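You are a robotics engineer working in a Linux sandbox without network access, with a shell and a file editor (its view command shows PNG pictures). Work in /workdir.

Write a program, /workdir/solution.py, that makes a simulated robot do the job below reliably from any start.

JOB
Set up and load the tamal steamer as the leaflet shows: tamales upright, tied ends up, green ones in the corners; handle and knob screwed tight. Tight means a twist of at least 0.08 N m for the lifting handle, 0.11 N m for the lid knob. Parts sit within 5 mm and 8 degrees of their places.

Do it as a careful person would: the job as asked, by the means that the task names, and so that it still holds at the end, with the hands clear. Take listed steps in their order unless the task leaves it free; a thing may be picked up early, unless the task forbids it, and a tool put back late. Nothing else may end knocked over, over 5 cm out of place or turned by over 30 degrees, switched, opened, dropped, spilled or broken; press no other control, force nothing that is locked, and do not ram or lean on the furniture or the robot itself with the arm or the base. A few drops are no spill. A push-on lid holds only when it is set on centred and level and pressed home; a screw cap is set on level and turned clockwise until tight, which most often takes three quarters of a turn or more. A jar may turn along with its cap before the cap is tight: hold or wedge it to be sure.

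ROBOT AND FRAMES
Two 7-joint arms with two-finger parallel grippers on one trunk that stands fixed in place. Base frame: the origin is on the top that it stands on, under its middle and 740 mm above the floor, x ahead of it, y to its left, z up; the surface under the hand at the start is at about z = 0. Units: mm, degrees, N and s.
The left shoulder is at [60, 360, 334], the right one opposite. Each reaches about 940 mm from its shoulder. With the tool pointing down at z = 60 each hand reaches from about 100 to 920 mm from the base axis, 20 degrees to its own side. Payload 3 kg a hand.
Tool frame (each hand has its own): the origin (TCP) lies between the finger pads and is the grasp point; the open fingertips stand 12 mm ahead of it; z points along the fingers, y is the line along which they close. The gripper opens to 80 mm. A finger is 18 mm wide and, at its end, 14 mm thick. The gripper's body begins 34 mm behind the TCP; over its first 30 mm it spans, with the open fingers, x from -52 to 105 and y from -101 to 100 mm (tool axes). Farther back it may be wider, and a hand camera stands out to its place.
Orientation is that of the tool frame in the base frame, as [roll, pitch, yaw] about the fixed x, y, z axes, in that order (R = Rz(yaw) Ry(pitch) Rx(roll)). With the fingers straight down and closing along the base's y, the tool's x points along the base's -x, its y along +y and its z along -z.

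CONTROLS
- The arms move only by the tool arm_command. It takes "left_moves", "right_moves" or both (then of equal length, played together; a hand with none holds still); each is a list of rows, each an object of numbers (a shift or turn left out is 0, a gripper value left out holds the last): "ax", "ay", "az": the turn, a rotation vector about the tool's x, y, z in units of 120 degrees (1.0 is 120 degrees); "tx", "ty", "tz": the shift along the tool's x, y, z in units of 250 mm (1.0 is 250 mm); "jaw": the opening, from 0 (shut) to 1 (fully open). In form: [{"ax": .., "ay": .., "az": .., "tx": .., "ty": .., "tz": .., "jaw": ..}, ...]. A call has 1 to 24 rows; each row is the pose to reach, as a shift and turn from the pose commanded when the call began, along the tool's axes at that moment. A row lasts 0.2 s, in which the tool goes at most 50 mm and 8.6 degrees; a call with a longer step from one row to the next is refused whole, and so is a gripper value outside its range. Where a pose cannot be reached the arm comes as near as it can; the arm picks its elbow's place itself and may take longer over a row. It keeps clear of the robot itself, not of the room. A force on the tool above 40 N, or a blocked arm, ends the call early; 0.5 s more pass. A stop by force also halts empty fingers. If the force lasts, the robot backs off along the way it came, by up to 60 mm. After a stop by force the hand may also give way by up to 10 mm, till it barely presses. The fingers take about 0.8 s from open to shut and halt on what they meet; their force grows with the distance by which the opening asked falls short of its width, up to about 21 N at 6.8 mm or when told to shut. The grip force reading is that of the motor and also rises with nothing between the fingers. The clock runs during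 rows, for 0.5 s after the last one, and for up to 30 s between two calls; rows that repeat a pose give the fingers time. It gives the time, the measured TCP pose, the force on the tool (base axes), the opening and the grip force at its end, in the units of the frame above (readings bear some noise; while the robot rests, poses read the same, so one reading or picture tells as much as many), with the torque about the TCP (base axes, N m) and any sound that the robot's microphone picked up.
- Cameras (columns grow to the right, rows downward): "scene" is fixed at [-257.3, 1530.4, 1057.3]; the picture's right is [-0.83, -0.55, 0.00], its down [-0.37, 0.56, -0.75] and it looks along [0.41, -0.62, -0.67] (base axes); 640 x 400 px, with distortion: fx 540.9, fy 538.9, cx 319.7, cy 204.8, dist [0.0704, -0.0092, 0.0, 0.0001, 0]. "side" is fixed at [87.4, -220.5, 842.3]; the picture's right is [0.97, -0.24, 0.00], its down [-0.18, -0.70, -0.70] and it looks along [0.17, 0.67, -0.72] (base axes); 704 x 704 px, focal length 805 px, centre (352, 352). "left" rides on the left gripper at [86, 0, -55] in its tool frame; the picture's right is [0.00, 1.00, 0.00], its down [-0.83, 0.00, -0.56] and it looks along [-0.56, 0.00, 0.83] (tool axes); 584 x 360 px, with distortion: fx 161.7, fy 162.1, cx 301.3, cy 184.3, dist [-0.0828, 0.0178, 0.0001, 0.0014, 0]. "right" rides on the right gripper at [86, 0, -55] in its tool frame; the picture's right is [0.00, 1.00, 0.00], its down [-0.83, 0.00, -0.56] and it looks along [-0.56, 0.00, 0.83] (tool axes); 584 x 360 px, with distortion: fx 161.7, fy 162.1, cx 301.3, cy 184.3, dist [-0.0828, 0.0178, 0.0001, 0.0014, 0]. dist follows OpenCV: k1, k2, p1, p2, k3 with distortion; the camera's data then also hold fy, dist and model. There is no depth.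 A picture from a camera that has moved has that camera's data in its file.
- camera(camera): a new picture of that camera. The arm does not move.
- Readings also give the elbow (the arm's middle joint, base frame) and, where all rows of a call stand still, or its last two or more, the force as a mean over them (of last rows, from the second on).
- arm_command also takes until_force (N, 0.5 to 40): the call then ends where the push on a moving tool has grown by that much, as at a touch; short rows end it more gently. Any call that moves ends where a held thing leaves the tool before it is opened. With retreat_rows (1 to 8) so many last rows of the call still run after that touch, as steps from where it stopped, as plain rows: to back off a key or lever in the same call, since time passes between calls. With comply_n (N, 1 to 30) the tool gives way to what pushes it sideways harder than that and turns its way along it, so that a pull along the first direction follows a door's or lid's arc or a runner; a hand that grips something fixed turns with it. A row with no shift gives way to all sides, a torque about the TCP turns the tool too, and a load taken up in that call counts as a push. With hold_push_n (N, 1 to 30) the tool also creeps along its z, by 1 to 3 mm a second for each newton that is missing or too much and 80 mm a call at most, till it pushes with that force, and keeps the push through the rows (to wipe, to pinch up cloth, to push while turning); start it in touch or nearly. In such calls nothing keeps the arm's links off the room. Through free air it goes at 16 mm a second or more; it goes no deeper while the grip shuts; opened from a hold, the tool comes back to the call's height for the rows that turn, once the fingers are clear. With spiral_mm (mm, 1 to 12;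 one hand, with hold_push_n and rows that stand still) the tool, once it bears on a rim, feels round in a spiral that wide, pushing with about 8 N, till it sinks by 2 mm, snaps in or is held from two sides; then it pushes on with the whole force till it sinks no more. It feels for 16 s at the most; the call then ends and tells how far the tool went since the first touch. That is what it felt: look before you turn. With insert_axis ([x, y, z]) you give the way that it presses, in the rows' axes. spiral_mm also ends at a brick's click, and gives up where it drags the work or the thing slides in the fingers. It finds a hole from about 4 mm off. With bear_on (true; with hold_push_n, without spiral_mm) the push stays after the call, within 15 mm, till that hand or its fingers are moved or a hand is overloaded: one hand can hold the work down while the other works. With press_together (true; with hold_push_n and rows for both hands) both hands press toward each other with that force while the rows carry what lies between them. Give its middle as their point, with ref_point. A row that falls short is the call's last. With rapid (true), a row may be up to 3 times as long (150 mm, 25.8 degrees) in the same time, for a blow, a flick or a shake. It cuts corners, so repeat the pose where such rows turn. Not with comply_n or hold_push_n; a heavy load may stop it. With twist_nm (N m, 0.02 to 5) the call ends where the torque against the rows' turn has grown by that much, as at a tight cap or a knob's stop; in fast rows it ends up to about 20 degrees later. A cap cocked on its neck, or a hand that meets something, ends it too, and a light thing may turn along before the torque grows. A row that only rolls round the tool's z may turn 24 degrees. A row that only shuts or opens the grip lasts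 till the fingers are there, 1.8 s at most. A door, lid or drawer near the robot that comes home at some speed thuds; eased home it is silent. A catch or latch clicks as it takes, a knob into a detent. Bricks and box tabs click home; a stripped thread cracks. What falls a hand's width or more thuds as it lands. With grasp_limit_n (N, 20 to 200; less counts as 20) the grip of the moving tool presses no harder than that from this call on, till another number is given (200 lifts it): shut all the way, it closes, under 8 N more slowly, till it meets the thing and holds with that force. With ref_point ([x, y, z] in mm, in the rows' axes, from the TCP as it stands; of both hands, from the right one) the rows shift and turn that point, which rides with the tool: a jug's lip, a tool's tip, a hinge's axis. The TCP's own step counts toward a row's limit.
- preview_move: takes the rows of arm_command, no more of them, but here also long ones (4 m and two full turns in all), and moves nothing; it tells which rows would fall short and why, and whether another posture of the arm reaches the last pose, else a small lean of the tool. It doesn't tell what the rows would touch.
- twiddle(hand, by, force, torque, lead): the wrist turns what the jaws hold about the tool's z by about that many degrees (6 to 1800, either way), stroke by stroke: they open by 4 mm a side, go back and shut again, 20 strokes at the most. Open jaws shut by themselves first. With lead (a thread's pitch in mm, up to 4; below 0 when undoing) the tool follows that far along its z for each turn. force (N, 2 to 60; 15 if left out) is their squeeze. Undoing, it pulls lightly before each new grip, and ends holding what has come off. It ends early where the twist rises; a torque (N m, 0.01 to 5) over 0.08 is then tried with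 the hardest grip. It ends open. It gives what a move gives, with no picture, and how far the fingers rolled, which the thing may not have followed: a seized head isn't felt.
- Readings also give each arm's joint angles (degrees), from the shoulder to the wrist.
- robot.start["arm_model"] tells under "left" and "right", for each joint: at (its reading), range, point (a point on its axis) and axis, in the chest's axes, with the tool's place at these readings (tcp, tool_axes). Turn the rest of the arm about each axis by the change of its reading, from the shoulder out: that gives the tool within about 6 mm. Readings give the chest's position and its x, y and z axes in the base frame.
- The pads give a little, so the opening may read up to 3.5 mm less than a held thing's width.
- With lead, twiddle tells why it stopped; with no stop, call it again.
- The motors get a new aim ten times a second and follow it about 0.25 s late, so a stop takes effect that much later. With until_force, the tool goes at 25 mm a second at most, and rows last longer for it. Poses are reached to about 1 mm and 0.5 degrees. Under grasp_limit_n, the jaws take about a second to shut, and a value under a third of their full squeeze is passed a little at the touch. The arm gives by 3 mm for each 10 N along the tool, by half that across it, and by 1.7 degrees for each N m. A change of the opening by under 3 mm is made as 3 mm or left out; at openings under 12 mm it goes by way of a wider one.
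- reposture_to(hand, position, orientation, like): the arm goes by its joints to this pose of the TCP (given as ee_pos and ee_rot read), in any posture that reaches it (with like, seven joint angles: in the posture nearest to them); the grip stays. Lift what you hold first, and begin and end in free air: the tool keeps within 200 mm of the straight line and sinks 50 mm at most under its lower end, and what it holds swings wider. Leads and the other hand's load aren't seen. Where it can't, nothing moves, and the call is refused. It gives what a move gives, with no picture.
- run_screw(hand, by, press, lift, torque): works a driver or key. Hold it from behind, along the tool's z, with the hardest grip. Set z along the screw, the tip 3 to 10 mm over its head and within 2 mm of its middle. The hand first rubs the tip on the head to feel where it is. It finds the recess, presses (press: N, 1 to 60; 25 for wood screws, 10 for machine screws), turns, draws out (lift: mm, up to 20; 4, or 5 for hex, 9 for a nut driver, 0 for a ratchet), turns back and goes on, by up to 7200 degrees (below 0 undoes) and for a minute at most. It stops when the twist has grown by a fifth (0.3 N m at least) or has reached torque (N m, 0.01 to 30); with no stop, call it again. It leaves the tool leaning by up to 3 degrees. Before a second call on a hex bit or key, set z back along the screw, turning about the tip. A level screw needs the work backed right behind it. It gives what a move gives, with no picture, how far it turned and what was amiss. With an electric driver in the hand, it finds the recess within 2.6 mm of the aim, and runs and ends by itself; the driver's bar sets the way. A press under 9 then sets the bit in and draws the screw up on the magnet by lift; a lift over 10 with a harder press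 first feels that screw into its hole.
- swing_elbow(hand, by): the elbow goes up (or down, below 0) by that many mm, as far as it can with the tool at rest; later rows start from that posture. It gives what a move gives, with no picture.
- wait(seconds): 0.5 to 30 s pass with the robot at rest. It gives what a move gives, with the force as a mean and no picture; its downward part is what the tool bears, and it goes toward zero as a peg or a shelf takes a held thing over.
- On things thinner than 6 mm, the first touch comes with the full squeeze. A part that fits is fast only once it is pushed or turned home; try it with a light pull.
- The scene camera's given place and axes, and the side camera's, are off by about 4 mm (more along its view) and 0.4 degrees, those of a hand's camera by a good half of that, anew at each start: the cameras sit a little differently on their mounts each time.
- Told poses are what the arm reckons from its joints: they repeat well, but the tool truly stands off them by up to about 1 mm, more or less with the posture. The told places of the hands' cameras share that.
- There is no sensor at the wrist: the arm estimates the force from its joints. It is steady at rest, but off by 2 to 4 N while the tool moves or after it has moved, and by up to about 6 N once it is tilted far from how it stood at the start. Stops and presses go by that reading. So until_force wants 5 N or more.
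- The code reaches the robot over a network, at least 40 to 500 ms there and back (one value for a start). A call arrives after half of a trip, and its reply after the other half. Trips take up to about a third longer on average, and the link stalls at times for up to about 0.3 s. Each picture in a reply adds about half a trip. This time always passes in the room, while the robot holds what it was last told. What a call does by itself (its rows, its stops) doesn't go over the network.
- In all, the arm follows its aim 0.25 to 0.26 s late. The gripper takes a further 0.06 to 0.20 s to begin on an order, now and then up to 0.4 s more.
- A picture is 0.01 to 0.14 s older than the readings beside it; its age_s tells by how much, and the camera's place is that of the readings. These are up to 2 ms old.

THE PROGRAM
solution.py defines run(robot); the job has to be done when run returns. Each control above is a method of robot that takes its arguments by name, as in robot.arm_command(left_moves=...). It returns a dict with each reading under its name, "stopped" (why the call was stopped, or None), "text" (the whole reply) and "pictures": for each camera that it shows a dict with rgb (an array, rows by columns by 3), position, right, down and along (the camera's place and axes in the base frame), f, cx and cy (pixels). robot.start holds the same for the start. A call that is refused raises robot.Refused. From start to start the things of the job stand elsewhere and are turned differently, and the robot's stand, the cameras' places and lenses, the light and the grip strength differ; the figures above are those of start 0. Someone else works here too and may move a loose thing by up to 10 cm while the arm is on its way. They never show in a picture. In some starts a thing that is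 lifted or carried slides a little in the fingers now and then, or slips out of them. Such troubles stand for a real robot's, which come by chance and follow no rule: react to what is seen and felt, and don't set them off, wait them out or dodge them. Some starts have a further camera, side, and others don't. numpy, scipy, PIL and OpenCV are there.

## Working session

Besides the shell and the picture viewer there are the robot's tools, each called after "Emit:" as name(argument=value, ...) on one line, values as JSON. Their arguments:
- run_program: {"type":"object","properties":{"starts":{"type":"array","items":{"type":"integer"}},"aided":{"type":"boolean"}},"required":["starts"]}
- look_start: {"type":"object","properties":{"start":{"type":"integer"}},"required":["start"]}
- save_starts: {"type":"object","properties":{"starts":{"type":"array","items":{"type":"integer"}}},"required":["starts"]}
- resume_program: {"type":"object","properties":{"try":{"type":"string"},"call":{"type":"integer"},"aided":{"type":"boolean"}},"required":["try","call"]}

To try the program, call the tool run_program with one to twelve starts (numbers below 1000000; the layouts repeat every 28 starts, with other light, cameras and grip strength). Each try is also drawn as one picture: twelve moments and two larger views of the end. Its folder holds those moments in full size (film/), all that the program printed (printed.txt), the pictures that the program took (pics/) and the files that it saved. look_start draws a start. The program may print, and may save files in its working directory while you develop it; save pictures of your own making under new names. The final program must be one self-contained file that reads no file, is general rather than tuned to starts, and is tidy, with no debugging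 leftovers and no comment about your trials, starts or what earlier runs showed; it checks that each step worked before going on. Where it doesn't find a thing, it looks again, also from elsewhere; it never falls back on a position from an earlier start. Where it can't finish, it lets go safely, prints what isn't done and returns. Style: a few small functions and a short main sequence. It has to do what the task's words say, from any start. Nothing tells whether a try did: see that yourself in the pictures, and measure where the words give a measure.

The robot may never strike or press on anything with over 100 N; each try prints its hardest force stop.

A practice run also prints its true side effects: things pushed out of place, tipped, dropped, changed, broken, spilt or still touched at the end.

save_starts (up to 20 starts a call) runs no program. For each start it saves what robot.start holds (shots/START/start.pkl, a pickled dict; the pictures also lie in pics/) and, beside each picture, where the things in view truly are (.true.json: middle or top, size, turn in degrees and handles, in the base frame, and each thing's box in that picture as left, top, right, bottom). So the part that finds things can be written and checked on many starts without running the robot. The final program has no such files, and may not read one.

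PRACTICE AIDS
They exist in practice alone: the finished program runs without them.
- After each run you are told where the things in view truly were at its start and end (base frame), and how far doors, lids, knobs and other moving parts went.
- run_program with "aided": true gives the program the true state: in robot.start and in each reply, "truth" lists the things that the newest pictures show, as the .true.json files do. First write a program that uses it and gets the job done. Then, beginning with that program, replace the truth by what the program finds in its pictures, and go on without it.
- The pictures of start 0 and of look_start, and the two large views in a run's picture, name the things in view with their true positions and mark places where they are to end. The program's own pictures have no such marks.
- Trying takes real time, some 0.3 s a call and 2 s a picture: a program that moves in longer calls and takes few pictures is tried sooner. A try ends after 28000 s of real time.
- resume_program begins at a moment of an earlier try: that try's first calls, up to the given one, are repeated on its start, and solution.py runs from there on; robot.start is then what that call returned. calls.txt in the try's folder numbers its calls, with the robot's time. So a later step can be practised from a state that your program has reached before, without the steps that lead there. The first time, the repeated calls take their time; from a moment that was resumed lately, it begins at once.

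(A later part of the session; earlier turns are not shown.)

```bash
cd /workdir; cat src/see.py
```

```text
# Pictures

def ramp(value, zero, one):
    return np.clip((value - zero) / (one - zero), 0, 1)


def sample(image, pixels):
    pixels = np.asarray(pixels, np.float32).reshape(len(pixels), -1, 2)
    return cv2.remap(image, pixels, None, cv2.INTER_LINEAR, borderMode=cv2.BORDER_CONSTANT)


class View:
    """One picture of the hand camera, with colours relative to the table's."""

    def __init__(self, picture, tool, opening, mount, table):
        self.picture, self.tool = picture, tool
        self.matrix = np.array([[picture["f"], 0, picture["cx"]], [0, picture["fy"], picture["cy"]], [0, 0, 1.0]])
        self.remount(mount)
        self.r, self.g, self.b = cv2.split(np.float32(np.asarray(picture["rgb"]) / table))
        self.free = np.zeros_like(self.r)
        self.free[2:int(picture["cy"] + 0.72 * picture["fy"]), 2:-2] = 1
        for side in (1, -1):
            for part in FINGER:
                corners = self.project(tool[0] + ((part + [0, opening / 2, 0]) * [1, side, 1]) @ tool[1].T)
                cv2.fillConvexPoly(self.free, cv2.convexHull(np.int32(corners.round())), 0)

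    def remount(self, mount):
        told = np.array([self.picture[axis] for axis in ("right", "down", "along")], float)
        self.place = self.picture["position"] + mount[:3] @ told
        self.axes = Rotation.from_rotvec(mount[3:], degrees=True).as_matrix() @ told

    def flat(self, points):
        seen = (points - self.place) @ self.axes.T
        return np.clip(seen[..., :2] / np.maximum(seen[..., 2:], 1e-3), -4, 4)

    def project(self, points):
        x, y = np.moveaxis(self.flat(points), -1, 0)
        k1, k2, p1, p2, k3 = self.picture["dist"]
        rr = x * x + y * y
        gain = 1 + rr * (k1 + rr * (k2 + rr * k3))
        bent = [x * gain + 2 * p1 * x * y + p2 * (rr + 2 * x * x), y * gain + p1 * (rr + 2 * y * y) + 2 * p2 * x * y]
        return np.stack(bent, -1) * self.matrix.diagonal()[:2] + self.matrix[:2, 2]

    def plan(self, feature, centre, half, pitch=1.0):
        """The feature as seen from straight above on the level of centre, and the place of each cell."""
        ticks = np.arange(-int(half / pitch), int(half / pitch) + 1) * pitch
        points = np.stack(np.meshgrid(ticks, ticks, [0.0], indexing="ij"), -1)[:, :, 0] + centre[:3]
        return sample(feature, self.project(points)), points

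    def values(self, feature, points):
        return sample(feature, self.project(points))


def table_colour(view):
    colours = np.asarray(view.picture["rgb"])[view.free > 0]
    low, high = np.percentile(colours.sum(1), (55, 85))
    return np.median(colours[(colours.sum(1) >= low) & (colours.sum(1) <= high)], 0)


def ratio(low, high):
    return (low + 0.02) / (high + 0.02)


def blue(view):
    return ramp(ratio(view.r, view.b), 0.8, 0.55) * ramp(ratio(view.g, view.b), 1.0, 0.85)


def red(view):
    return ramp(ratio(view.g, view.r), 0.6, 0.45)


def green(view):
    leaf = ramp(ratio(view.r, view.g), 1.0, 0.88) * ramp(ratio(view.b, view.g), 0.9, 0.75)
    return cv2.morphologyEx(leaf, cv2.MORPH_CLOSE, np.ones((7, 7), np.uint8))


def yellowish(view):
    return ratio(view.g, view.r) - ratio(view.b, view.g)


def corn(view):
    hue, yellow = ratio(view.g, view.r), cv2.blur(yellowish(view), (3, 3))
    return ramp(yellow - np.percentile(yellow[view.free > 0], 60), 0.06, 0.11) * ramp(hue, 0.68, 0.75) * ramp(hue, 1.2, 1.1)


def wood(view):
    return ramp(ratio(view.b, view.r), 0.8, 0.65) * ramp(ratio(view.g, view.r), 0.92, 0.84) * (1 - red(view))


def brightness(view):
    return np.maximum(view.r, view.b) / np.percentile(view.g[view.free > 0], 75)


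def black(view):
    return ramp(brightness(view), 0.6, 0.4)


def glossy_black(view):
    sheen = ramp(brightness(view), 0.95, 0.8) * ramp(ratio(view.b, view.r), 1.02, 1.1)
    return np.maximum(black(view), sheen) * (1 - blue(view))


def soot(view):
    return ramp(view.g / np.percentile(view.g[view.free > 0], 75), 0.6, 0.22) * ramp(abs(view.r - view.b) / (view.g + 0.25), 0.32, 0.2)


def dark(view):
    return ramp(brightness(view), 0.8, 0.65)


def thin_dark(image, size):
    around = cv2.morphologyEx(image, cv2.MORPH_CLOSE, cv2.getStructuringElement(cv2.MORPH_ELLIPSE, (size, size)))
    return (around - image) / (around + 0.05)


def silvery(view):
    tint = cv2.blur(ratio(view.b, view.r), (3, 3))
    steel = np.maximum(ramp(tint, 1.02, 1.07), ramp(view.g, 0.85, 0.6)).clip(0.6) * ramp(tint, 0.75, 0.9) * ramp(tint, 3.0, 2.2)
    holes = cv2.morphologyEx(np.float32(thin_dark(view.g, 5) > 0.12), cv2.MORPH_CLOSE, np.ones((13, 13)))
    return steel * (1 - cv2.morphologyEx(holes, cv2.MORPH_OPEN, np.ones((13, 13))))


def dim(view):
    return -view.r


def unblue(view):
    return view.r - 0.3 * view.b


def leafy(view):
    return 2.5 * (2 * view.g - view.r - view.b)


def outline(view, solids, pose):
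    """Model points on the visible silhouette of convex solids, with their outward directions in the picture."""
    flats = [np.float32(view.flat(placed(solid, pose))) for solid in solids]
    orders = [cv2.convexHull(flat, returnPoints=False)[:, 0] for flat in flats]
    points, normals = [], []
    for k, solid in enumerate(solids):
        loop = solid[np.r_[orders[k], orders[k][0]]]
        length = np.r_[0, np.cumsum(np.linalg.norm(np.diff(view.project(placed(loop, pose)), axis=0), axis=1))]
        marks = np.arange(0, length[-1], max(1.5, length[-1] / 300))
        here, ahead = (np.stack([np.interp(marks + d, length, c) for c in loop.T], 1) for d in (0, 0.3))
        pixels = view.project(placed(here, pose))
        along = view.project(placed(ahead, pose)) - pixels
        keep = sample(view.free, pixels)[:, 0] > 0.99
        for other in set(range(len(solids))) - {k}:
            hull = flats[other][orders[other]]
            keep &= [cv2.pointPolygonTest(hull, tuple(p), True) < -0.004 for p in view.flat(placed(here, pose))]
        points.append(here[keep])
        normals.append((along[:, ::-1] * [1, -1] / (np.linalg.norm(along, axis=1, keepdims=True) + 1e-9))[keep])
    return np.vstack(points), np.vstack(normals)


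def steepest_drop(feature, pixels, normals, reach):
    offsets = np.arange(-reach, reach + 0.1, 0.25)
    rays = pixels[:, None] + offsets[:, None] * normals[:, None]
    drop = sample(feature, rays - 0.75 * normals[:, None]) - sample(feature, rays + 0.75 * normals[:, None])
    best = np.argmax(drop * np.exp(-0.5 * (offsets / reach) ** 2), 1)
    weight = np.maximum(drop, 0) ** 3 * (abs(offsets - offsets[best, None]) <= 1.25) + 1e-12
    return (weight * offsets).sum(1) / weight.sum(1), drop[np.arange(len(drop)), best]


def fit(views, edge, solids, pose, free=(0, 1), reaches=(7, 4, 2.5)):
    """Lays a model's silhouette on the places where the edge feature drops. Gives the pose and the share that agrees."""
    pose, free, features = np.array(pose, float), list(free), [edge(view) for view in views]
    for reach in reaches:
        outlines = [outline(view, solids, pose) for view in views]
        if min(len(points) for points, _ in outlines) < 20:
            return pose, 0.0

        def pixels():
            return [view.project(placed(points, pose)) for view, (points, _) in zip(views, outlines)]

        def misses(values):
            pose[free] = values[1:]
            return ((np.vstack(pixels()) - before) * np.vstack(normals)).sum(1) + values[0] - offset

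        before, normals, guess = np.vstack(pixels()), [normal for _, normal in outlines], np.r_[0, pose[free]]
        offset, drop = np.hstack([steepest_drop(*ray, reach) for ray in zip(features, pixels(), normals)])
        sure = ramp(drop, 0.02, max(0.05, np.median(drop)))
        best = least_squares(lambda v: np.r_[sure * misses(v), 2 * v[0], 0.02 * (v - guess)], guess, loss="cauchy", f_scale=reach / 6)
        agreed = np.mean((abs(misses(best.x)) < 1.2) & (drop > 0.03))
    return pose, agreed


def template(solid_list, yaw, pitch):
    """Weights that reward a band inside a model's outline, seen from above, and punish one outside it."""
    half = int(max(np.linalg.norm(solid[:, :2], axis=1).max() for solid in solid_list) / pitch) + 8
    shape = np.zeros((2 * half + 1, 2 * half + 1), np.uint8)
    for solid in solid_list:
        corners = placed(solid, [0, 0, 0, yaw])[:, 1::-1] / pitch + half
        cv2.fillConvexPoly(shape, cv2.convexHull(np.int32(corners.round())), 1)
    inside, outside = (cv2.distanceTransform(side, cv2.DIST_L2, 3) for side in (shape, 1 - shape))
    inside, outside = (inside > 1) & (inside < 9), (outside > 1) & (outside < 6)
    return inside / inside.sum() - outside / outside.sum()


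def candidates(view, thing, near, half, pitch=2.0):
    """Poses at which the thing's colour fills its outline, the best first."""
    mask, points = view.plan(thing.colour(view) * view.free, at(near, near[2] + thing.level), half + 110, pitch)
    scores = np.array([cv2.filter2D(mask, -1, template(thing.rough, yaw, pitch), borderType=cv2.BORDER_CONSTANT) for yaw in thing.yaws])
    best = scores.max(0) * (np.abs(points[..., :2] - near[:2]).max(2) <= half)
    for _ in range(8):
        cell = np.unravel_index(np.argmax(best), best.shape)
        if best[cell] < 0.4:
            return
        yield np.r_[at(points[cell], near[2]), thing.yaws[np.argmax(scores[(slice(None), *cell)])]]
        best[np.linalg.norm(points - points[cell], axis=2) < 42] = 0


def find_all(view, thing, near, half):
    """Poses at which the thing's outline fits the picture and each of its solids shows its colour."""
    free = (0, 1, 3) if len(thing.yaws) > 1 else (0, 1)
    colour, found = thing.colour(view), []
    for guess in candidates(view, thing, near, half):
        pose, agreed = fit([view], thing.edge, thing.solids, guess, free)
        filled = min(view.values(colour, placed((solid + solid.mean(0)) / 2, pose)).mean() for solid in thing.solids)
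        if agreed > thing.agreement and filled > 0.55 and all(apart(pose, other) > 30 for other in found):
            found.append(pose)
    return found


def stands_out(view, pose):
    """An upright tamal has a crisp outline, which a patch of warm shade lacks."""
    points, normals = outline(view, UPRIGHT, pose)
    inner, outer = (sample(yellowish(view), view.project(placed(points, pose)) + way * normals) for way in (-2, 2))
    return np.median(inner - outer) > 0.065


def find_tamales(view, near, half, colour):
    """The middles of the tamales of that colour, with x toward the tuft."""
    lying = find_all(view, tamal(colour, False), at(near, 24), half + 40)
    upright = [pose for pose in find_all(view, tamal(colour, True), at(near, 0), half)
               if all(apart(pose, other) > 65 for other in lying) and stands_out(view, pose)]
    return [np.r_[pose, 0, 0] for pose in lying] + [np.r_[at(pose, 49), -90, -90, 0] for pose in upright]


def stands(pose):
    return pose[4] < -60


def refine_tamal(views, pose):
    """Two views give a tamal's height and the tilt of a lying one."""
    edge, free = (yellowish, (0, 1, 2)) if stands(pose) else (leafy, (0, 1, 2, 3, 4))
    return fit(views, edge, LYING, pose, free, (7, 5, 3, 2.5))[0]


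def plumb_lean(view, colour):
    """The tool's lean at which a tamal that may have sagged in the fingers hangs plumb, from where its base shows."""
    angles, (pos, rot) = np.arange(-10, 80), view.tool
    rims = np.array([box((10, 10), (-8, 8), (89, 89), 4) @ (rot @ turn("y", angle)).T for angle in angles])
    covered = np.cumsum(view.values(colour(view), pos + rims).mean(1) - 0.4)
    if covered.max() < 4 or np.argmax(covered) == len(angles) - 1:
        raise Trouble("the tamal does not hang in the fingers as it should")
    return -float(angles[np.argmax(covered)])


def find_pot(view, near, half):
    """The pot's middle from its rim, and its yaw from its two grips."""
    bars = np.array([[side * x, y, 81.4] for side in (1, -1) for x, y in [(120, -14), (120, 0), (120, 14), (111, 27), (111, -27)]])
    lines = thin_dark(view.r, 11) * view.free
    for pose in [near] * (len(near) == 4) + list(candidates(view, POT, at(near, 0), half)):
        pose = fit([view], dim, POT.rough, pose)[0]
        match = [view.values(lines, placed(bars, np.r_[pose[:3], yaw])).mean() for yaw in range(-90, 90)]
        pose, agreed = fit([view], dim, POT.solids, np.r_[pose[:3], np.argmax(match) - 90], (0, 1, 3), (4, 2.5, 2.5))
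        if max(match) > 0.25 and agreed > 0.5:
            return pose
    return None


def find_lid(view, near, half):
    """The lid by its outline and its bare boss; from close by, the boss gives the middle."""
    for pose in find_all(view, LID, near, half):
        if view.values(blue(view), placed(circle(4, 58), pose)).mean() < 0.6 < view.values(blue(view), placed(circle(25, 53), pose)).mean():
            centre, agreed = fit([view], unblue, BOSS, pose, reaches=(6, 3, 2))
            return centre if agreed > 0.6 else pose
    return None


def find_leaflet(view, near, half):
    """The near corner of the leaflet's foot, from the blue disc that is printed there."""
    places = at(near, 33) + box((-half, half), (-half, half), (0, 0), 4)
    inside, outside = (view.values(blue(view), places[:, None] + circle(radius, 0, 16) @ turn("y", -59).T).mean(1) for radius in (20, 33))
    return places[np.argmax(inside - outside)] - [20, 85, 33] if max(inside - outside) > 0.7 else None


def stands_free(view, pose, radius, z):
    return view.values(black(view) + 1 - view.free, placed(circle(radius, z), pose)).mean() < 0.4


def find_handle(view, near, half):
    """The handle in its wooden socket, or right where it is expected."""
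    for pose in find_all(view, HANDLE, at(near, 0), half):
        in_socket = view.values(wood(view), placed(circle(15, 8), pose)).mean() > 0.25 and apart(pose, SHOULDER) > 300
        if stands_free(view, pose, 26, 68) and (in_socket or half < 150 and apart(pose, near) < 15):
            return pose
    return None


def find_knob(view, near, half):
    knobs = find_all(view, KNOB, near, half)
    return next((pose for pose in knobs if stands_free(view, pose, 34, 20) and view.values(blue(view), placed(circle(24, 20), pose)).mean() < 0.2), None)


def find_stand(view, near, half):
    """The middle of the two red dividers in their stand."""
    for pose in candidates(view, RED_PAIR, at(near, 0), half):
        pose, agreed = fit([view], RED_PAIR.edge, RED_PAIR.solids, pose, (0, 1, 3), (10, 7, 4, 2.5))
        if agreed > 0.4:
            return pose
    return None


def find_top_edge(view, near, silver):
    """A standing divider seen from right above: a bright line with two slots, or a red line with two ends."""
    feature = view.g if silver else view.r - view.g
    stations, across = np.arange(-40, 41, 2.0) * (1 if silver else 1.6), np.arange(-12, 12.1, 0.25)
    grid = np.stack(np.meshgrid(stations, across, [0.0], indexing="ij"), -1)[:, :, 0]
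    strip = view.values(feature, placed(grid, near))
    ridge = cv2.blur(strip, (9, 1)) - np.maximum(*(np.roll(cv2.blur(strip, (9, 1)), shift, 1) for shift in (14, -14)))
    offsets = across[16:-16][np.argmax(ridge[:, 16:-16], 1)]
    line = least_squares(lambda v: v[0] + v[1] * stations - offsets, [np.median(offsets), 0], loss="cauchy", f_scale=0.4)
    if np.mean(abs(line.fun) < 1) < 0.7:
        return None
    pose = np.r_[placed(np.array([0, line.x[0], 0]), near), near[3] + np.degrees(line.x[1])]
    ticks, shifts = np.arange(-100, 100.1, 0.25), np.arange(-14, 14.01, 0.1)
    profile = cv2.GaussianBlur(view.values(feature, placed(np.outer(ticks, [1, 0, 0]), pose)), (1, 9), 0)[:, 0]
    level = np.log(np.maximum(profile, 0) + 0.1)
    marks = [(19, 0.5), (23.5, -1), (28, 0.5)] if silver else [(75, 1), (77, -1)]
    score = sum(weight * np.interp(shifts + side * x, ticks, level) for x, weight in marks for side in (1, -1))
    if score.max() < 0.25:
        return None
    weight = np.maximum(score - 0.7 * score.max(), 0) * (abs(shifts - shifts[np.argmax(score)]) < 2.5)
    return np.r_[pose[:3] + heading(pose[3]) * np.average(shifts, weights=weight), pose[3]]


def guess_rack(view, near, half):
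    """The pose and apparent scale at which the rack's rings of holes cover most dark spots."""
    grey, points = view.plan(view.g, near, half + 75)
    spots = view.plan(view.free, near, half + 75)[0] * thin_dark(grey, 9)
    options = []
    for scale in np.arange(0.92, 1.07, 0.02):
        radius = np.hypot(*np.mgrid[-75:76, -75:76]) / scale
        kernel = np.cos((radius - 21.2) * 2 * np.pi / 13.7) * (radius > 14.4) * (radius < 69.2)
        score = cv2.filter2D(spots, -1, kernel, borderType=cv2.BORDER_CONSTANT)
        options.append((score.max(), scale, np.argmax(score)))
    _, scale, cell = max(options)
    poses = [np.r_[points.reshape(-1, 3)[cell], yaw] for yaw in range(180)]
    return max(poses, key=lambda p: sample(spots, (placed(scale * HOLES, p) - points[0, 0])[:, 1::-1]).sum()), scale


def find_rack(view, near, half):
    """The rack's pose, with the numbers and the pixels of the holes that were seen."""
    pose, scale = guess_rack(view, near, half)
    values = np.r_[pose[[0, 1, 3]], scale]
    patch = box((-4, 4), (-4, 4), (0, 0), 0.5)
    patch = patch[np.linalg.norm(patch, axis=1) < 4.2]

    def holes(v):
        return placed(v[3] * HOLES, [v[0], v[1], near[2], v[2]])

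    for _ in range(3):
        cells = holes(values)[:, None] + patch
        grey = view.values(view.g, cells)
        weight = np.maximum(np.percentile(grey, 45, axis=1, keepdims=True) - grey, 1e-6)
        found = (cells * weight[..., None]).sum(1) / weight.sum(1)[:, None]
        good = (grey.min(1) < 0.94 * np.percentile(grey, 75, axis=1)) & (view.values(view.free, cells).min(1) > 0.99)
        if good.sum() < 30:
            return None
        values = least_squares(lambda v: (holes(v) - found)[good].ravel(), values, loss="cauchy", f_scale=0.4).x
    good &= np.linalg.norm(holes(values) - found, axis=1) < 1.2
    pose[[0, 1, 3]] = values[:3]
    return (pose, good, view.project(found[good])) if good.sum() >= (50 if half > 150 else 30) else None


def rack_pose(view, near, half):
    sighting = find_rack(view, near, half)
    return sighting and sighting[0]


def solve_mount(views, sightings):
    """The camera's error on its mount that makes all sightings of the rack agree."""
    pose = sightings[-1][0]

    def misses(values):
        holes = placed(HOLES, [values[6], values[7], pose[2], values[8]])
        errors = [0.3 * values[:3], 3 * values[3:6]]
        for view, (own, good, pixels) in zip(views, sightings):
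            view.remount(values[:6])
            twin = holes if np.cos(np.radians(own[3] - pose[3])) > 0 else 2 * holes.mean(0) - holes
            errors.append((view.project(twin[good]) - pixels).ravel())
        return np.concatenate(errors)

    best = least_squares(misses, np.r_[np.zeros(6), pose[[0, 1, 3]]], loss="soft_l1", f_scale=0.3)
    return best.x[:6], np.median(abs(misses(best.x)))


def behind_pot(view, points, pot):
    share = (98 - points[..., 2:]) / (view.place[2] - points[..., 2:])
    inside = [np.linalg.norm((p - pot[:3])[..., :2], axis=-1) < 93 for p in (points, points + share * (view.place - points))]
    return (share[..., 0] > 0) & (inside[0] != inside[1])


def facing(view, poses):
    """Axes for a turned part: z is its own, x lies across the line of sight, and y shows in the picture the same way as z."""
    axis, sight = turn("ZYX", poses[:, 3:])[..., 2], poses[:, :3] - view.place
    across = np.cross(axis, sight)
    across /= np.linalg.norm(across, axis=1, keepdims=True)
    return np.stack([across, np.cross(axis, across) * np.sign((axis * sight).sum(1, keepdims=True)), axis], 1)


def match(views, layers, stray, poses, margin, pot):
    """How well each pose puts the thing's edges where its colour ends, and its marks on narrow streaks."""
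    probes, own = np.vstack([stray.marks, stray.edges]), turn("ZYX", poses[:, 3:]).transpose(0, 2, 1)
    total, count, edge = 0, 1, np.arange(len(probes)) >= len(stray.marks)
    for view, layer in zip(views, layers):
        axes = facing(view, poses) if stray.turned else own
        points, out = probes[:, :3] @ axes + poses[:, None, :3], probes[:, 3:] @ axes
        deep, inner, outer = (view.values(layer, points + way * out) for way in (
            np.where(edge, -7 - margin, -5)[:, None], np.where(edge, -margin, 0)[:, None], np.where(edge, margin, 5)[:, None]))
        step, inside, across = (np.linalg.norm((one - other)[..., :3], axis=2) for one, other in [(inner, outer), (inner, deep), (deep, outer)])
        plain = 0.2 * (1 - outer[..., 3]) + 0.8 * np.tanh(4 * step) * (1 - 0.7 * np.tanh(3 * inside))
        border = inner[..., 3] * (deep[..., 3] * (1 - 0.5 * outer[..., 3]) * np.tanh(step / 1.5) if stray.turned else plain)
        streak = np.tanh(4 * (np.minimum(step, inside) - across).clip(0))
        seen = view.values(view.free, points) * ~behind_pot(view, points, pot)
        total, count = total + seen * np.where(edge, border, streak), count + seen
    streaks = (total / count)[:, ~edge].sum(1) / 2 * (margin < 4 or stray.turned)
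    sunk = np.minimum(poses[:, 2] + (own[..., 2] @ stray.body[::3].T).min(1), 0)
    return (total / count)[:, edge].mean(1) * (1 + streaks) * (1 + 0.06 * stray.turned * own[:, 2, 2]) + 0.05 * sunk


def find_stray(views, stray, near, pot, possible):
    """The pose of a thing that may lie anyhow, and its match: many unlike guesses are improved by ever smaller random steps."""
    layers = [np.dstack([np.log(np.dstack([view.r, view.g, view.b]) + 0.1), stray.colour(view)]) for view in views]
    random = np.random.default_rng()
    poses = np.r_[at(near, 50), 0, 0, 0] + random.uniform(-1, 1, (32000, 6)) * [130, 130, 50, 90, 40, 90]
    for margin, keep in zip(np.geomspace(10, 2.3 if stray.turned else 1.3, 32), np.geomspace(1200, 8, 32).astype(int)):
        scores = match(views, layers, stray, poses, margin, pot) * possible(poses)
        poses = poses[np.argsort(-scores)]
        cells = np.c_[poses[:, :5] // 20, poses[:, 5] % 180 // 45]
        best = poses[np.sort(np.unique(cells, axis=0, return_index=True)[1])[:keep]]
        sizes = np.linspace(0, margin, 1000 // keep + 3)[:, None, None] * [1, 1, 1, 1, 1, 2.5]
        poses = np.vstack([*(best + sizes * random.normal(size=(len(sizes), *best.shape))), best + [0, 0, 0, 0, 0, 180]])
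    return best[0], scores.max()


# The parts, in millimetres

BOARD, RACK_TOP, RACK_SEAT, LID_SEAT = 14.0, 20.2, 24.4, 90.0
Thing = namedtuple("Thing", "solids rough level colour edge yaws agreement", defaults=[[0], 0.6])

FINGER = [box((-10, 10), (-1, 16), (-10, 13)), np.vstack([box((-11, 11), (0, 20), (-8, -4)), box((-14, 14), (10, 44), (-34, -30))])]
HOLES = np.vstack([circle(21.2 + 13.7 * ring, 0, 10 + 6 * ring) for ring in range(4)])
POT_BODY = [lathe((90, 2), (94.2, 96.4), (91.8, 98.8), count=96)]
POT_GRIPS = [tube([side * x0, y0, 81.4], [side * x1, y1, 81.4], 3.3) for side in (1, -1)
             for x0, y0, x1, y1 in [(95, 27.5, 112, 27.5), (95, -27.5, 112, -27.5), (120, -19.5, 120, 19.5)]]
LID_SOLIDS = [lathe((86, 0), (96, 8.4), (96, 11.4)), lathe((85.3, 12), (85.3, 42.8), (10, 54))]
BOSS = [lathe((8.7, 56.2), (8.7, 58.2)), lathe((2.2, 55), (2.2, 68))]
HANDLE_HEAD = [lathe((11.7, 55.5), (11.7, 72.4), (8.7, 76))]
KNOB_SOLIDS = [lathe((10.7, 0), (10.7, 14)), lathe((16.5, 15.4), (16.5, 26), (15, 27.5))]
RED_PLATES = [box((-76, 76), (y - 1.5, y + 1.5), (25, 60)) for y in (-17, 17)]
UPRIGHT = [lathe((15.8, 0), (18.1, 5), (18.6, 42), (17.8, 57), (15.8, 67), (8.4, 79), count=24, flatten=0.85),
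           lathe((8.4, 79), (13, 97.5), count=24, flatten=0.82)]
LYING = [solid[:, ::-1] + [-49, 0, 0] for solid in UPRIGHT]

HAND = np.vstack([box((-32, 32), (-101, 101), (-100, -34), 8.5), box((-52, -32), (-20, 20), (-90, -38), 8.5),
                  box((69, 116), (-21, 21), (-86, -43), 8.5), lathe(*[(50, z) for z in range(-290, -99, 19)])])
FINGER_CORE = np.vstack([box((-9, 9), (0, 14), (-26, 9), 8), box((-11, 11), (14, 28), (-34, -26), 8)])
ROOM = [circle(102, 450) + at(SHOULDER, 0), box((WALL - 15, 1200), (-400, 1200), (0, 900))]
POT_ROOM = [tube(one, other, 2.5) for one, other in zip(circle(93, 101), np.roll(circle(93, 101), 1, 0))]
POT_ROOM += [circle(92, RACK_SEAT), circle(12, 120), box((95, 124), (-31, 31), (0, 90)), box((-124, -95), (-31, 31), (0, 90))]
LEAFLET = [box((0.6 * z + 6, 300), (-4, 600), (z, z + 5)) for z in range(0, 450, 5)]
STAND = [box((-56, 56), (-102, 34), (0, 6)), box((-56, -40), (-102, 34), (0, 22)), box((40, 56), (-102, 34), (0, 22))]
SOCKET = [box((-17, 17), (-17, 17), (0, 24))]
TAMAL_ROOM = [tube([x, 0, 0], [x, 0, 0], radius) for x, radius in [(-32, 18), (-5, 18), (16, 15), (38, 12)]]

POT = Thing(POT_BODY + POT_GRIPS, POT_BODY, 97, blue, dim)
LID = Thing(LID_SOLIDS, LID_SOLIDS[1:], 43, blue, dim)
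HANDLE = Thing(HANDLE_HEAD, HANDLE_HEAD, 68, dark, dim)
KNOB = Thing(KNOB_SOLIDS, KNOB_SOLIDS, 22, glossy_black, dim)
FITTED_KNOB = Thing(KNOB_SOLIDS, KNOB_SOLIDS, 22, lambda view: 1 - blue(view), lambda view: -blue(view))
RED_PAIR = Thing(RED_PLATES, [np.vstack(RED_PLATES)], 55, red, lambda view: view.r - 1.5 * view.g, range(-90, 90, 6))


# For a thing that may lie anyhow: edges and marks are points with the way across them; grips are a point, the axis to close
# along (on a turned part, across), the width and the slack in degrees; within `topple` degrees of upright it can be let go.
Stray = namedtuple("Stray", "colour body edges marks grips enough topple turned", defaults=[0, False])


def divider(silver):
    half = 84.5 if silver else 76
    stations = np.linspace(-half + 10, half - 10, 9)
    edges = [[x, 27 * side, 0, 0, side, 0] for x in stations for side in (1, -1)]
    edges += [[half * side, y, 0, side, 0, 0] for y in (-18, -6, 6, 18) for side in (1, -1)]
    slots = [[x, y, 0, 1, 0, 0] for x in (-23.5, 23.5) for y in (6, 13, 20)]
    grips = [([x, 0, 0], 1, 54, 16) for x in stations] + [([x, y, 0], 2, 3, 40) for x in stations[::2] for y in (-17, 17)]
    return Stray(silvery if silver else red, box((-half, half), (-27, 27), (0, 0), 6), edges, slots, grips, 0.4)


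def rim(radius, z, end, angles):
    """Edges of a turned part's upper (1) or lower (-1) end, at these angles to either side of its middle."""
    ways = [(side * np.sin(angle), end * np.cos(angle)) for angle in np.radians(angles) for side in (1, -1)]
    return [[radius * x, radius * y, z, x, y, y] for x, y in ways]


STRAY_HANDLE = Stray(soot, lathe((8, -64), (8, -56), (5.5, -45), (5.5, -25), (11.7, -10), (11.7, 0), (11.7, 10), count=12),
                     rim(11.2, 8.5, 1, (18, 54)) + rim(11.7, 4, 1, [90]) + rim(11.7, -10, -1, [50]) + rim(11.7, -6, -1, [90]),
                     [[0, 0, z, 2.2, 0, 0] for z in (-58, -44, -30, -19)], [([0, 0, 0], 2, 23.3, 4), ([0, 0, -30], 2, 11, 30)], 0.88, 6, True)
STRAY_KNOB = Stray(soot, lathe((10.7, -21), (10.7, -12), (16.5, -6), (16.5, 6), count=12),
                   rim(16.2, 5.5, 1, (15, 45, 80)) + rim(16.5, -5.6, -1, (55, 85)) + rim(10.7, -21, -1, (20, 60)) + rim(10.7, -15, -1, [90]),
                   np.zeros((0, 6)), [([0, 0, 0], 2, 32.5, 10), ([0, 0, -15], 2, 21.4, 15)], 0.4, 22, True)
STRAY_LID = Stray(blue, lathe((86, 0), (96, 10), (85, 26), (85, 43), (60, 46), (35, 50), (9, 54), count=36),
                  rim(85.3, 43, 1, (10, 30, 50, 70)) + rim(96, 9, -1, (10, 30, 50, 70)),
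                  [[0, 0, 57, *3 * heading(angle)] for angle in range(0, 180, 30)], [([0, 0, 71.5], 2, 5.2, 5)], 0.7, 6, True)


def tamal(colour, upright):
    if upright:
        return Thing(UPRIGHT, UPRIGHT, 60, colour, yellowish, [20, 70], 0.4)
    return Thing(LYING, LYING, 3, colour, leafy, range(-180, 180, 10))
```

```bash
cd /workdir; sed -n 1,380p src/job.py
```

```text
# Finding, fetching and fitting

VANTAGES = [((330, 800, 400), -90), ((480, 260, 360), 0), ((290, 680, 340), 0), ((330, 280, 380), 0), ((430, 560, 400), 0),
            ((420, 880, 400), 0)]
CORNERS = [(190, 700), (200, 920), (450, 930), (560, 680), (330, 300)]
WAYS = [(0, 30), (0, 35), (0, 40), (0, 45), (0, 25), (0, 10), (0, 0), (180, 0), (180, 15), (180, 30), (180, 45)]
AROUND = sorted(product((0, -2, 2, -4, 4, -6, 6), (0, -1.5, 1.5)), key=lambda shift: np.hypot(shift[0] / 2, shift[1]))


def relief(site, others=()):
    """The heights of what is known to stand on the table, a little widened, on a grid of millimetres."""
    things = [(ROOM, np.zeros(3)), (POT_ROOM, site.pot), (LEAFLET, site.leaflet), (STAND, site.stand), (LID_SOLIDS, site.lid),
              (SOCKET, site.socket), *[([divider(silver).body], pose) for (silver, _), pose in site.dividers.items()], *others]
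    solids = [placed(solid, pose) for model, pose in things if pose is not None for solid in model]
    heights = np.zeros((1800, 1800), np.float32)
    for solid in sorted(solids, key=lambda solid: solid[:, 2].max()):
        cv2.fillConvexPoly(heights, cv2.convexHull(np.int32(solid[:, :2].round()) + 500), float(solid[:, 2].max()))
    return cv2.dilate(heights, np.ones((7, 7)))


def buried(heights, points):
    x, y = np.clip(np.int32(points[:, :2]) + 500, 0, 1799).T
    return points[:, 2] < heights[y, x]


def has_room(heights, pos, attitude, opening, fold=320):
    """Whether the hand can stand there, within reach, clear of the arm itself and of what is on the table."""
    axes, finger = tool_axes(*attitude), FINGER_CORE + [0, opening / 2, 0]
    if not fold < np.linalg.norm(pos - 213 * axes[:, 2] - SHOULDER) < 770 or abs(attitude[0] - bearing(pos) + 45) > 150:
        return False
    return not any(buried(heights, pos + part @ axes.T).any() for part in (finger, finger * [1, -1, 1], HAND))


def seek(arm, finder, level, first):
    for camera, yaw in VANTAGES[first:] + VANTAGES[:first]:
        pose = finder(arm.look_down(camera, yaw), at(camera, level), 330)
        if pose is not None:
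            return pose
    raise Trouble("it is nowhere to be seen")


def close_in(arm, finder, pose, hover, jaw=80, above=210):
    """Looks from the hovering pose, or from beside it, until the thing stays where it was last seen."""
    asides = [(0, 0, 0), (0, -25, 15), (-20, 20, 35)]
    for _ in range(6):
        pos, *attitude = hover(pose)
        arm.travel(pos + asides[0], *attitude, jaw=jaw, above=above)
        found = finder(arm.look(), pose, 110)
        note("close", found)
        if found is None:
            asides.pop(0)
        elif apart(found, pose) < 5:
            return found
        else:
            pose = found
        if not asides:
            break
    raise Trouble("it was lost from sight")


def take(arm, pos, width, yaw, lean=0.0, room=20):
    arm.jaws(width + room)
    arm.travel(pos + 22 * UP, yaw, lean)
    arm.reach_round(pos)
    if not max(0.45 * width, width - 3.5) < arm.jaws(0) < width + 3.5:
        raise Trouble("the grip missed")
    arm.hold()
    arm.strength = arm.read("grip_force")


def seat(arm, pos, yaw, clear, slack, shifts=((0, 0),), lean=0.0, step=3):
    """Lowers what is held from `clear` above pos; where it catches, it tries again a little aside."""
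    for along, across in shifts:
        aim = pos + along * heading(yaw) + across * heading(yaw + 90)
        arm.travel(aim + clear * UP, yaw, lean)
        arm.lower(aim, step, force=6)
        if arm.goal[2] < pos[2] + slack:
            return
        arm.rise(pos[2] + clear)
    raise Trouble("it does not go into its place")


def inspect(arm, site):
    """Looks down on the pot, each try from another side, and notes where it stands now."""
    view = arm.look_down(at(site.pot, 270 if site.lid is None else 330) + 15 * heading(90 + 100 * site.tries), 90)
    pot = find_pot(view, site.pot, 110) if site.lid is None else None
    note("pot", pot)
    site.pot = site.pot if pot is None else pot
    return view


def twist_felt(arm, **options):
    """The mean torque about the tool while it turns clockwise by small steps."""
    readings = []
    for _ in range(6):
        arm.send([{"az": 2 / 120}, {"az": 4 / 120}], **options)
        readings.append(arm.read("torque")[2])
    return np.mean(readings)


def stroke(arm, centre, yaw, width, feel):
    """Grips, turns clockwise under a light press and lets go. With feel, it gives the torque that stopped the turn."""
    arm.travel(centre, yaw, jaw=width + 10, above=centre[2])
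    if abs(arm.jaws(0) - width) > 3.5:
        raise Trouble("the grip missed")
    stopped = arm.send([{"az": 15 * k / 120} for k in range(1, 16)], hold_push_n=12, twist_nm=0.25 if feel else 0.4)
    torque = twist_felt(arm, hold_push_n=12) if feel and stopped else 0.0
    arm.send([{"tz": -3.5 / 250}])
    arm.release()
    torque -= twist_felt(arm) if feel and stopped else 0.0
    arm.adopt(yaw - 140)
    note("stroke", stopped, torque, arm.goal, arm.yaw)
    arm.move(centre, yaw, 0, 0)
    return torque


def thread_on(arm, stud, width):
    """Feels the stud's top with the rim of what is held, lowers the bore over it and gives the first turn."""
    yaw = bearing(stud) + 90
    arm.travel(stud + 5.5 * heading(yaw + 90) + 14 * UP, yaw)
    arm.lower(at(arm.goal, stud[2]), step=2, force=6)
    top = at(stud, arm.goal[2])
    arm.rise(top[2] + 6)
    seat(arm, top - 11 * UP, yaw, 17, 7.8, AROUND, step=2)
    stroke(arm, arm.goal, yaw, width, False)


def recover(arm):
    """Puts what is still held back where it was taken from, lets go and rises."""
    if arm.taken_at:
        pos, yaw, lean, *_ = arm.taken_at
        with suppress(Trouble):
            arm.travel(pos + 60 * UP, yaw, lean, above=235)
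            seat(arm, pos + UP, yaw, 30, 10, AROUND[:5], lean)
        if arm.taken_at and arm.goal[2] > pos[2] + 11:
            arm.lower(at(arm.goal, pos[2]))
    arm.release()
    arm.rise(235)


# Things that fell

def vacant(site, stray, poses):
    """Which of these poses lie neither on the leaflet, nor where a divider is known to stand, nor in a pot too narrow."""
    upright = abs(np.cos(np.radians(poses[:, 5]))) < 0.35
    taken = [upright & (np.linalg.norm(poses[:, :3] - pose[:3], axis=1) < 25) for pose in site.dividers.values()]
    if site.leaflet is not None:
        taken.append((poses[:, 0] > site.leaflet[0] - 15 + 0.6 * poses[:, 2]) & (poses[:, 1] > site.leaflet[1]))
    taken.append((apart(poses.T, site.pot) < 70) & (poses[:, 2] < 85) & (stray is STRAY_LID))
    return ~np.any(taken, 0)


def look_round(arm, site, stray, near):
    """Takes pictures from all round a place. Gives how well the thing shows in them, and its pose."""
    heights, views, yaws = relief(site), [], (0, -90) if near[0] < 470 and near[1] < 850 else (-90, -150)
    for offset in [*circle(110, 270, 7), 240 * UP]:
        cameras = [(at(near, 0) + offset + 35 * heading(yaw), yaw) for yaw in yaws]
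        usable = [(camera, yaw) for camera, yaw in cameras if has_room(heights, overhead(camera, yaw)[0], (yaw, OVERHEAD), 80)]
        with suppress(Trouble):
            views += [arm.look_down(camera, yaw, above=170) for camera, yaw in usable[:1]]
    pose, score = find_stray(views, stray, near, site.pot, partial(vacant, site, stray)) if views else (near, 0)
    note("stray", pose, score, len(views))
    return score / stray.enough, pose


def locate(arm, site, stray, places):
    """Searches one place after another until the thing shows well, or else settles for a fair likeness."""
    sightings = []
    for near in places:
        score, pose = look_round(arm, site, stray, near)
        if score > 0.6 and apart(pose, near) > 60:
            score, pose = look_round(arm, site, stray, pose)
        if score > 1:
            return pose
        sightings += [(score, pose)] * int(score > 0.75)
    if not sightings:
        raise Trouble("it is nowhere to be seen")
    return max(sightings, key=lambda sighting: sighting[0])[1]


def ways_to_pick(heights, stray, pose):
    """Poses and openings in which the fingers close about squarely on a thing that lies anyhow, the plainest first."""
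    attitudes = np.array(list(product(bearing(pose) + np.arange(-189, 100, 6), (-20, -10, 0, 15, 30, 45), range(-45, 46, 9))))
    axes, body, options = tool_axes(*attitudes.T), placed(stray.body, pose), []
    for point, across, width, slack in stray.grips:
        way = turn("ZYX", pose[3:])[:, across] @ axes
        askew = abs(np.degrees(np.arccos(np.minimum(abs(way[:, 1]), 1))) - 90 * stray.turned)
        costs = 60 * askew / slack + slack + abs(attitudes[:, 1:]).sum(1) / 2 + abs(point[0]) / 3 + 200 * stray.turned * way[:, 2]
        for k, depth, room in product(np.flatnonzero(askew < slack), (0, 7, 11), (22, 12)):
            pos = placed(np.array(point), pose) - (depth - width / 2 * abs(way[k, 2]) * (not stray.turned)) * axes[k, :, 2]
            options.append((costs[k] + 2 * depth - room, k, pos, width + room))
    for _, k, pos, opening in sorted(options, key=lambda option: option[0]):
        x, y, z = abs(((body - pos) @ axes[k] - [0, 0, 14]).clip(None, [500, 500, 0])).T
        touched = (x < 12) & (y > opening / 2 - 2) & (z > 0) | (x < 120) & (y < 105) & (z > 40)
        if not touched.any() and all(has_room(heights, pos - back * axes[k, :, 2], attitudes[k], opening) for back in (0, 20, 45)):
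            yield pos, attitudes[k], opening


def way_to_drag(heights, stray, pose):
    """Where the shut fingertips press on it, and the least obstructed shift after which it can be picked up."""
    body = placed(stray.body, pose)
    shifts = [length * heading(pose[3] + angle) for length in (50, 85) for angle in range(0, 360, 30)]
    shifts.sort(key=lambda shift: sum(buried(heights, body + share * shift + 8 * UP).mean() for share in (0.3, 0.6, 1)))
    attitudes = product(wrap(pose[3] + np.arange(0, 360, 15), bearing(pose) - 45), (0, 15, 30, 45), (0, 15, -15, 30, -30))
    points = [placed(np.array(point), pose) + 13 * UP for point, *_ in sorted(stray.grips, key=lambda grip: np.linalg.norm(grip[0]))]
    presses = [(pos, attitude) for attitude in sorted(attitudes, key=lambda way: np.hypot(*way[1:])) for pos in points
               if has_room(heights, pos, attitude, 0)]
    for shift in sorted(shifts[:8], key=lambda shift: not any(ways_to_pick(heights, stray, pose + np.r_[shift, 0, 0, 0]))):
        for pos, attitude in presses:
            if all(has_room(heights, pos + share * shift, attitude, 0) for share in (1, 0.6, 0.3)):
                return pos, attitude, shift
    raise Trouble("the hand has no room where it lies")


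def drag(arm, pos, attitude, shift):
    arm.travel(pos + 28 * UP, *attitude, jaw=0)
    arm.lower(pos - 15 * UP, step=3, force=6)
    rows = [arm.row(arm.pos + share * shift, arm.rot) for share in np.linspace(-0.1, 1, 24).clip(0)]
    arm.send(rows, hold_push_n=10, insert_axis=(-arm.rot[2]).tolist())
    arm.send([arm.row(arm.pos + 8 * UP, arm.rot)])
    arm.adopt()
    arm.rise(150)


def way_to_lay(heights, stray, spot, held, axis, yaw):
    """The tool's pose in which the held points stand on the spot, or else lie there, a turned part with its head to the robot."""
    def unrest(attitude):
        axes = tool_axes(*attitude)
        slant, away = np.degrees(np.arccos(axes[2] @ axis)), axes[0] @ axis
        return round(slant - 100 if slant < stray.topple else abs(slant - 80) + 9 * away if stray.turned else np.ptp(held @ axes[2]))

    yaws = (-25, -55, 0, -180) if stray.turned else wrap(yaw + np.array([0, 30, -30]), -110, 180)
    for attitude in sorted(product(yaws, range(-51, 46, 3), [0] if stray.turned else range(-30, 31, 10)), key=unrest):
        points = held @ tool_axes(*attitude).T
        pos = at(spot - points.mean(0), 2 - points[:, 2].min())
        if has_room(heights, pos + 4 * UP, attitude, 80):
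            return pos, attitude
    raise Trouble("there is no room to lay it down")


def lay_aside(arm, heights, stray, pose, spot, pos, attitude, opening):
    """Picks a thing up that way and puts it on the spot."""
    axes, yaw = tool_axes(*attitude), attitude[0] - pose[3]
    place, posture = way_to_lay(heights, stray, spot, (placed(stray.body, pose) - pos) @ axes, turn("ZYX", pose[3:])[:, 2] @ axes, yaw)
    note("lay", place, np.array(posture))
    arm.travel(pos - 45 * axes[:, 2], *attitude, jaw=opening)
    arm.lower(pos + 2 * axes[:, 2], step=3, force=6)
    if arm.jaws(0, limit=30) > 1:
        arm.taken_at = (place, *posture)
        arm.move(at(arm.goal, pos[2] + 60), step=6)
        arm.travel(place + 30 * UP, *posture, above=290)
        arm.lower(place - 10 * UP, step=3, force=6)
    arm.release(22)
    arm.move(arm.goal - 30 * arm.rot[:, 2])
    arm.rise(150)


def bare_spot(arm, site):
    if site.spot is None:
        choose_spot(site, seek(arm, partial(loose_tamales, colour=green, site=site), BOARD, 1))
    return site.spot + [55, 0, 0]


def retrieve(arm, site, stray, ready):
    """Brings a thing that fell to the bare spot, as often as it takes for it to be ready. Gives its pose."""
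    spot = bare_spot(arm, site)
    places = [place for place in (arm.let_go, (site.pot + site.stand) / 2, site.stand, site.pot, spot, *CORNERS) if place is not None]
    before = SHOULDER
    for _ in range(7):
        pose = locate(arm, site, stray, places)
        if placed(stray.body, pose)[:, 2].min() < 6 and ready(pose, apart(pose, spot) < 80):
            return pose
        others = [(thing.solids, other) for thing in (LID, KNOB) for other in find_all(arm.view, thing, at(pose, 0), 220)]
        heights = relief(site, [(solids, other) for solids, other in others if apart(other, pose) > 25 + 40 * (stray is STRAY_LID)])
        stuck = apart(pose, before) < 15 and apart(pose, spot) > 80
        way, before = None if stuck else next(ways_to_pick(heights, stray, pose), None), SHOULDER if stuck else pose
        note("pick", *(way or ()))
        try:
            drag(arm, *way_to_drag(heights, stray, pose)) if way is None else lay_aside(arm, heights, stray, pose, spot, *way)
        except Trouble as trouble:
            print(f"Trouble with what fell: {trouble}.")
            recover(arm)
        places.insert(0, arm.goal if way is None or apart(arm.goal, spot) > 150 else spot)
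    raise Trouble("it could not be picked up")


def find_upright(arm, site, finder, stray, vantage):
    """Where a turned part stands. After a failed try it may have fallen, and is then first stood up."""
    if site.tries in (1, 2, 4):
        return at(retrieve(arm, site, stray, lambda pose, on_spot: tilt(pose) < (45 if on_spot else 2 * stray.topple - 6)), 0)
    return seek(arm, finder, 0, vantage)


def park(helper):
    helper.travel(np.array([420.0, -360.0, 380.0]), above=380)


def hand_over(arm, site, silver):
    """The right hand takes a fallen divider by its long edges and holds it upright, for the left to take by its top."""
    pose = retrieve(arm, site, divider(silver), lambda pose, on_spot: on_spot and pose[2] < 8 and abs(wrap(pose[3] - 85, 0, 180)) > 21)
    yaw = wrap(pose[3] + 180 * (silver != (abs(wrap(pose[5])) < 90)), 85)
    helper, meeting = site.helper, np.array([500.0, 100.0, 270.0])
    arm.travel(at(site.pot, 390), above=390)
    try:
        helper.travel(at(pose, 30) - 40 * heading(yaw), yaw, jaw=74, above=270)
        helper.lower(at(helper.goal, 8), step=2, force=6)
        if abs(helper.jaws(0, limit=30) - 53) > 3:
            raise Trouble("the grip missed")
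        helper.hold()
        helper.travel(meeting, above=270)
        helper.move(bank=90)
        arm.move(meeting + [76, 10, 120])
        take(arm, meeting + [76, 10, 32.5], 2.6, 0, room=12)
        helper.release(14)
        helper.move(meeting - [0, 80, 0])
    finally:
        if helper.taken_at:
            arm.jaws(30)
            arm.travel(at(site.pot, 390), above=390)
        recover(helper)
        park(helper)


# Rack, handle and dividers

def calibrate(arm, site):
    """Measures the table's colour and the camera's true place on the hand, with the rack's holes as a pattern."""
    rack = close_in(arm, rack_pose, seek(arm, rack_pose, RACK_TOP, 0), lambda pose: (at(pose, 105), -90))
    views = []
    for pose in [(at(rack, 105), -90), (at(rack, 105), 90), (at(rack, 105), 0), overhead(at(rack, 215), 0)]:
        arm.travel(*pose, above=105)
        views.append(arm.look())
    sightings = [find_rack(view, rack, 30) for view in views]
    mount, miss = solve_mount(views, sightings) if all(sightings) else (None, np.inf)
    note("mount", mount, miss)
    if miss > 0.25:
        raise Trouble("the pictures of the rack do not agree")
    arm.mount, arm.table = mount, table_colour(views[-1])
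    site.pot = seek(arm, find_pot, 0, 2)
    site.leaflet = find_leaflet(arm.look_down(at(site.pot, 330) - [0, 120, 0], 90), site.pot[:3] + [220, -150, 0], 160)
    note("leaflet", site.leaflet)
    site.stand = close_in(arm, find_stand, seek(arm, find_stand, 0, 0), lambda pose: overhead(at(pose, 250), 0))
    site.dividers = {key: upright(divider_slot(site, *key)) for key in product((True, False), (-1, 1))}


def place_rack(arm, site):
    rack = close_in(arm, rack_pose, seek(arm, rack_pose, RACK_TOP, 0), lambda pose: (at(pose, 100), 0), 40)
    take(arm, at(rack, 55), 5.2, 0)
    site.bare = rack
    seat(arm, at(site.pot, 66), 0, 100, 12, AROUND, step=5)
    arm.release(16)


def rack_seated(view, site):
    site.rack = rack_pose(view, at(site.pot, RACK_SEAT), 12)
    note("rack", site.rack)
    return site.rack is not None and apart(site.rack, site.pot) < 14


def start_handle(arm, site):
    handle = find_upright(arm, site, find_handle, STRAY_HANDLE, 0)
    handle = close_in(arm, find_handle, handle, lambda pose: (at(pose, 115), bearing(pose) + 20), 50)
    site.socket = handle if site.socket is None else site.socket
    take(arm, at(handle, 68), 23.3, arm.yaw)
    thread_on(arm, at(site.rack, 120), 23.3)


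def handle_started(view, site):
    """The handle's head hides the rack's hub and is much darker than the rack round it."""
    if not rack_seated(view, site):
        return False
    head, rack = (np.median(view.values(view.g, at(site.rack, z) + circle(radius, 0))) for radius, z in [(7, 118), (35, RACK_SEAT)])
    note("head", head / rack)
    return head < 0.45 * rack


def tighten_handle(arm, site):
    """The handle is tight when it drags the rack round although that is pressed onto the pot's floor."""
    centre, yaw = at(site.rack, 112), bearing(site.rack) + 90
    arm.travel(centre, yaw, jaw=40)
```

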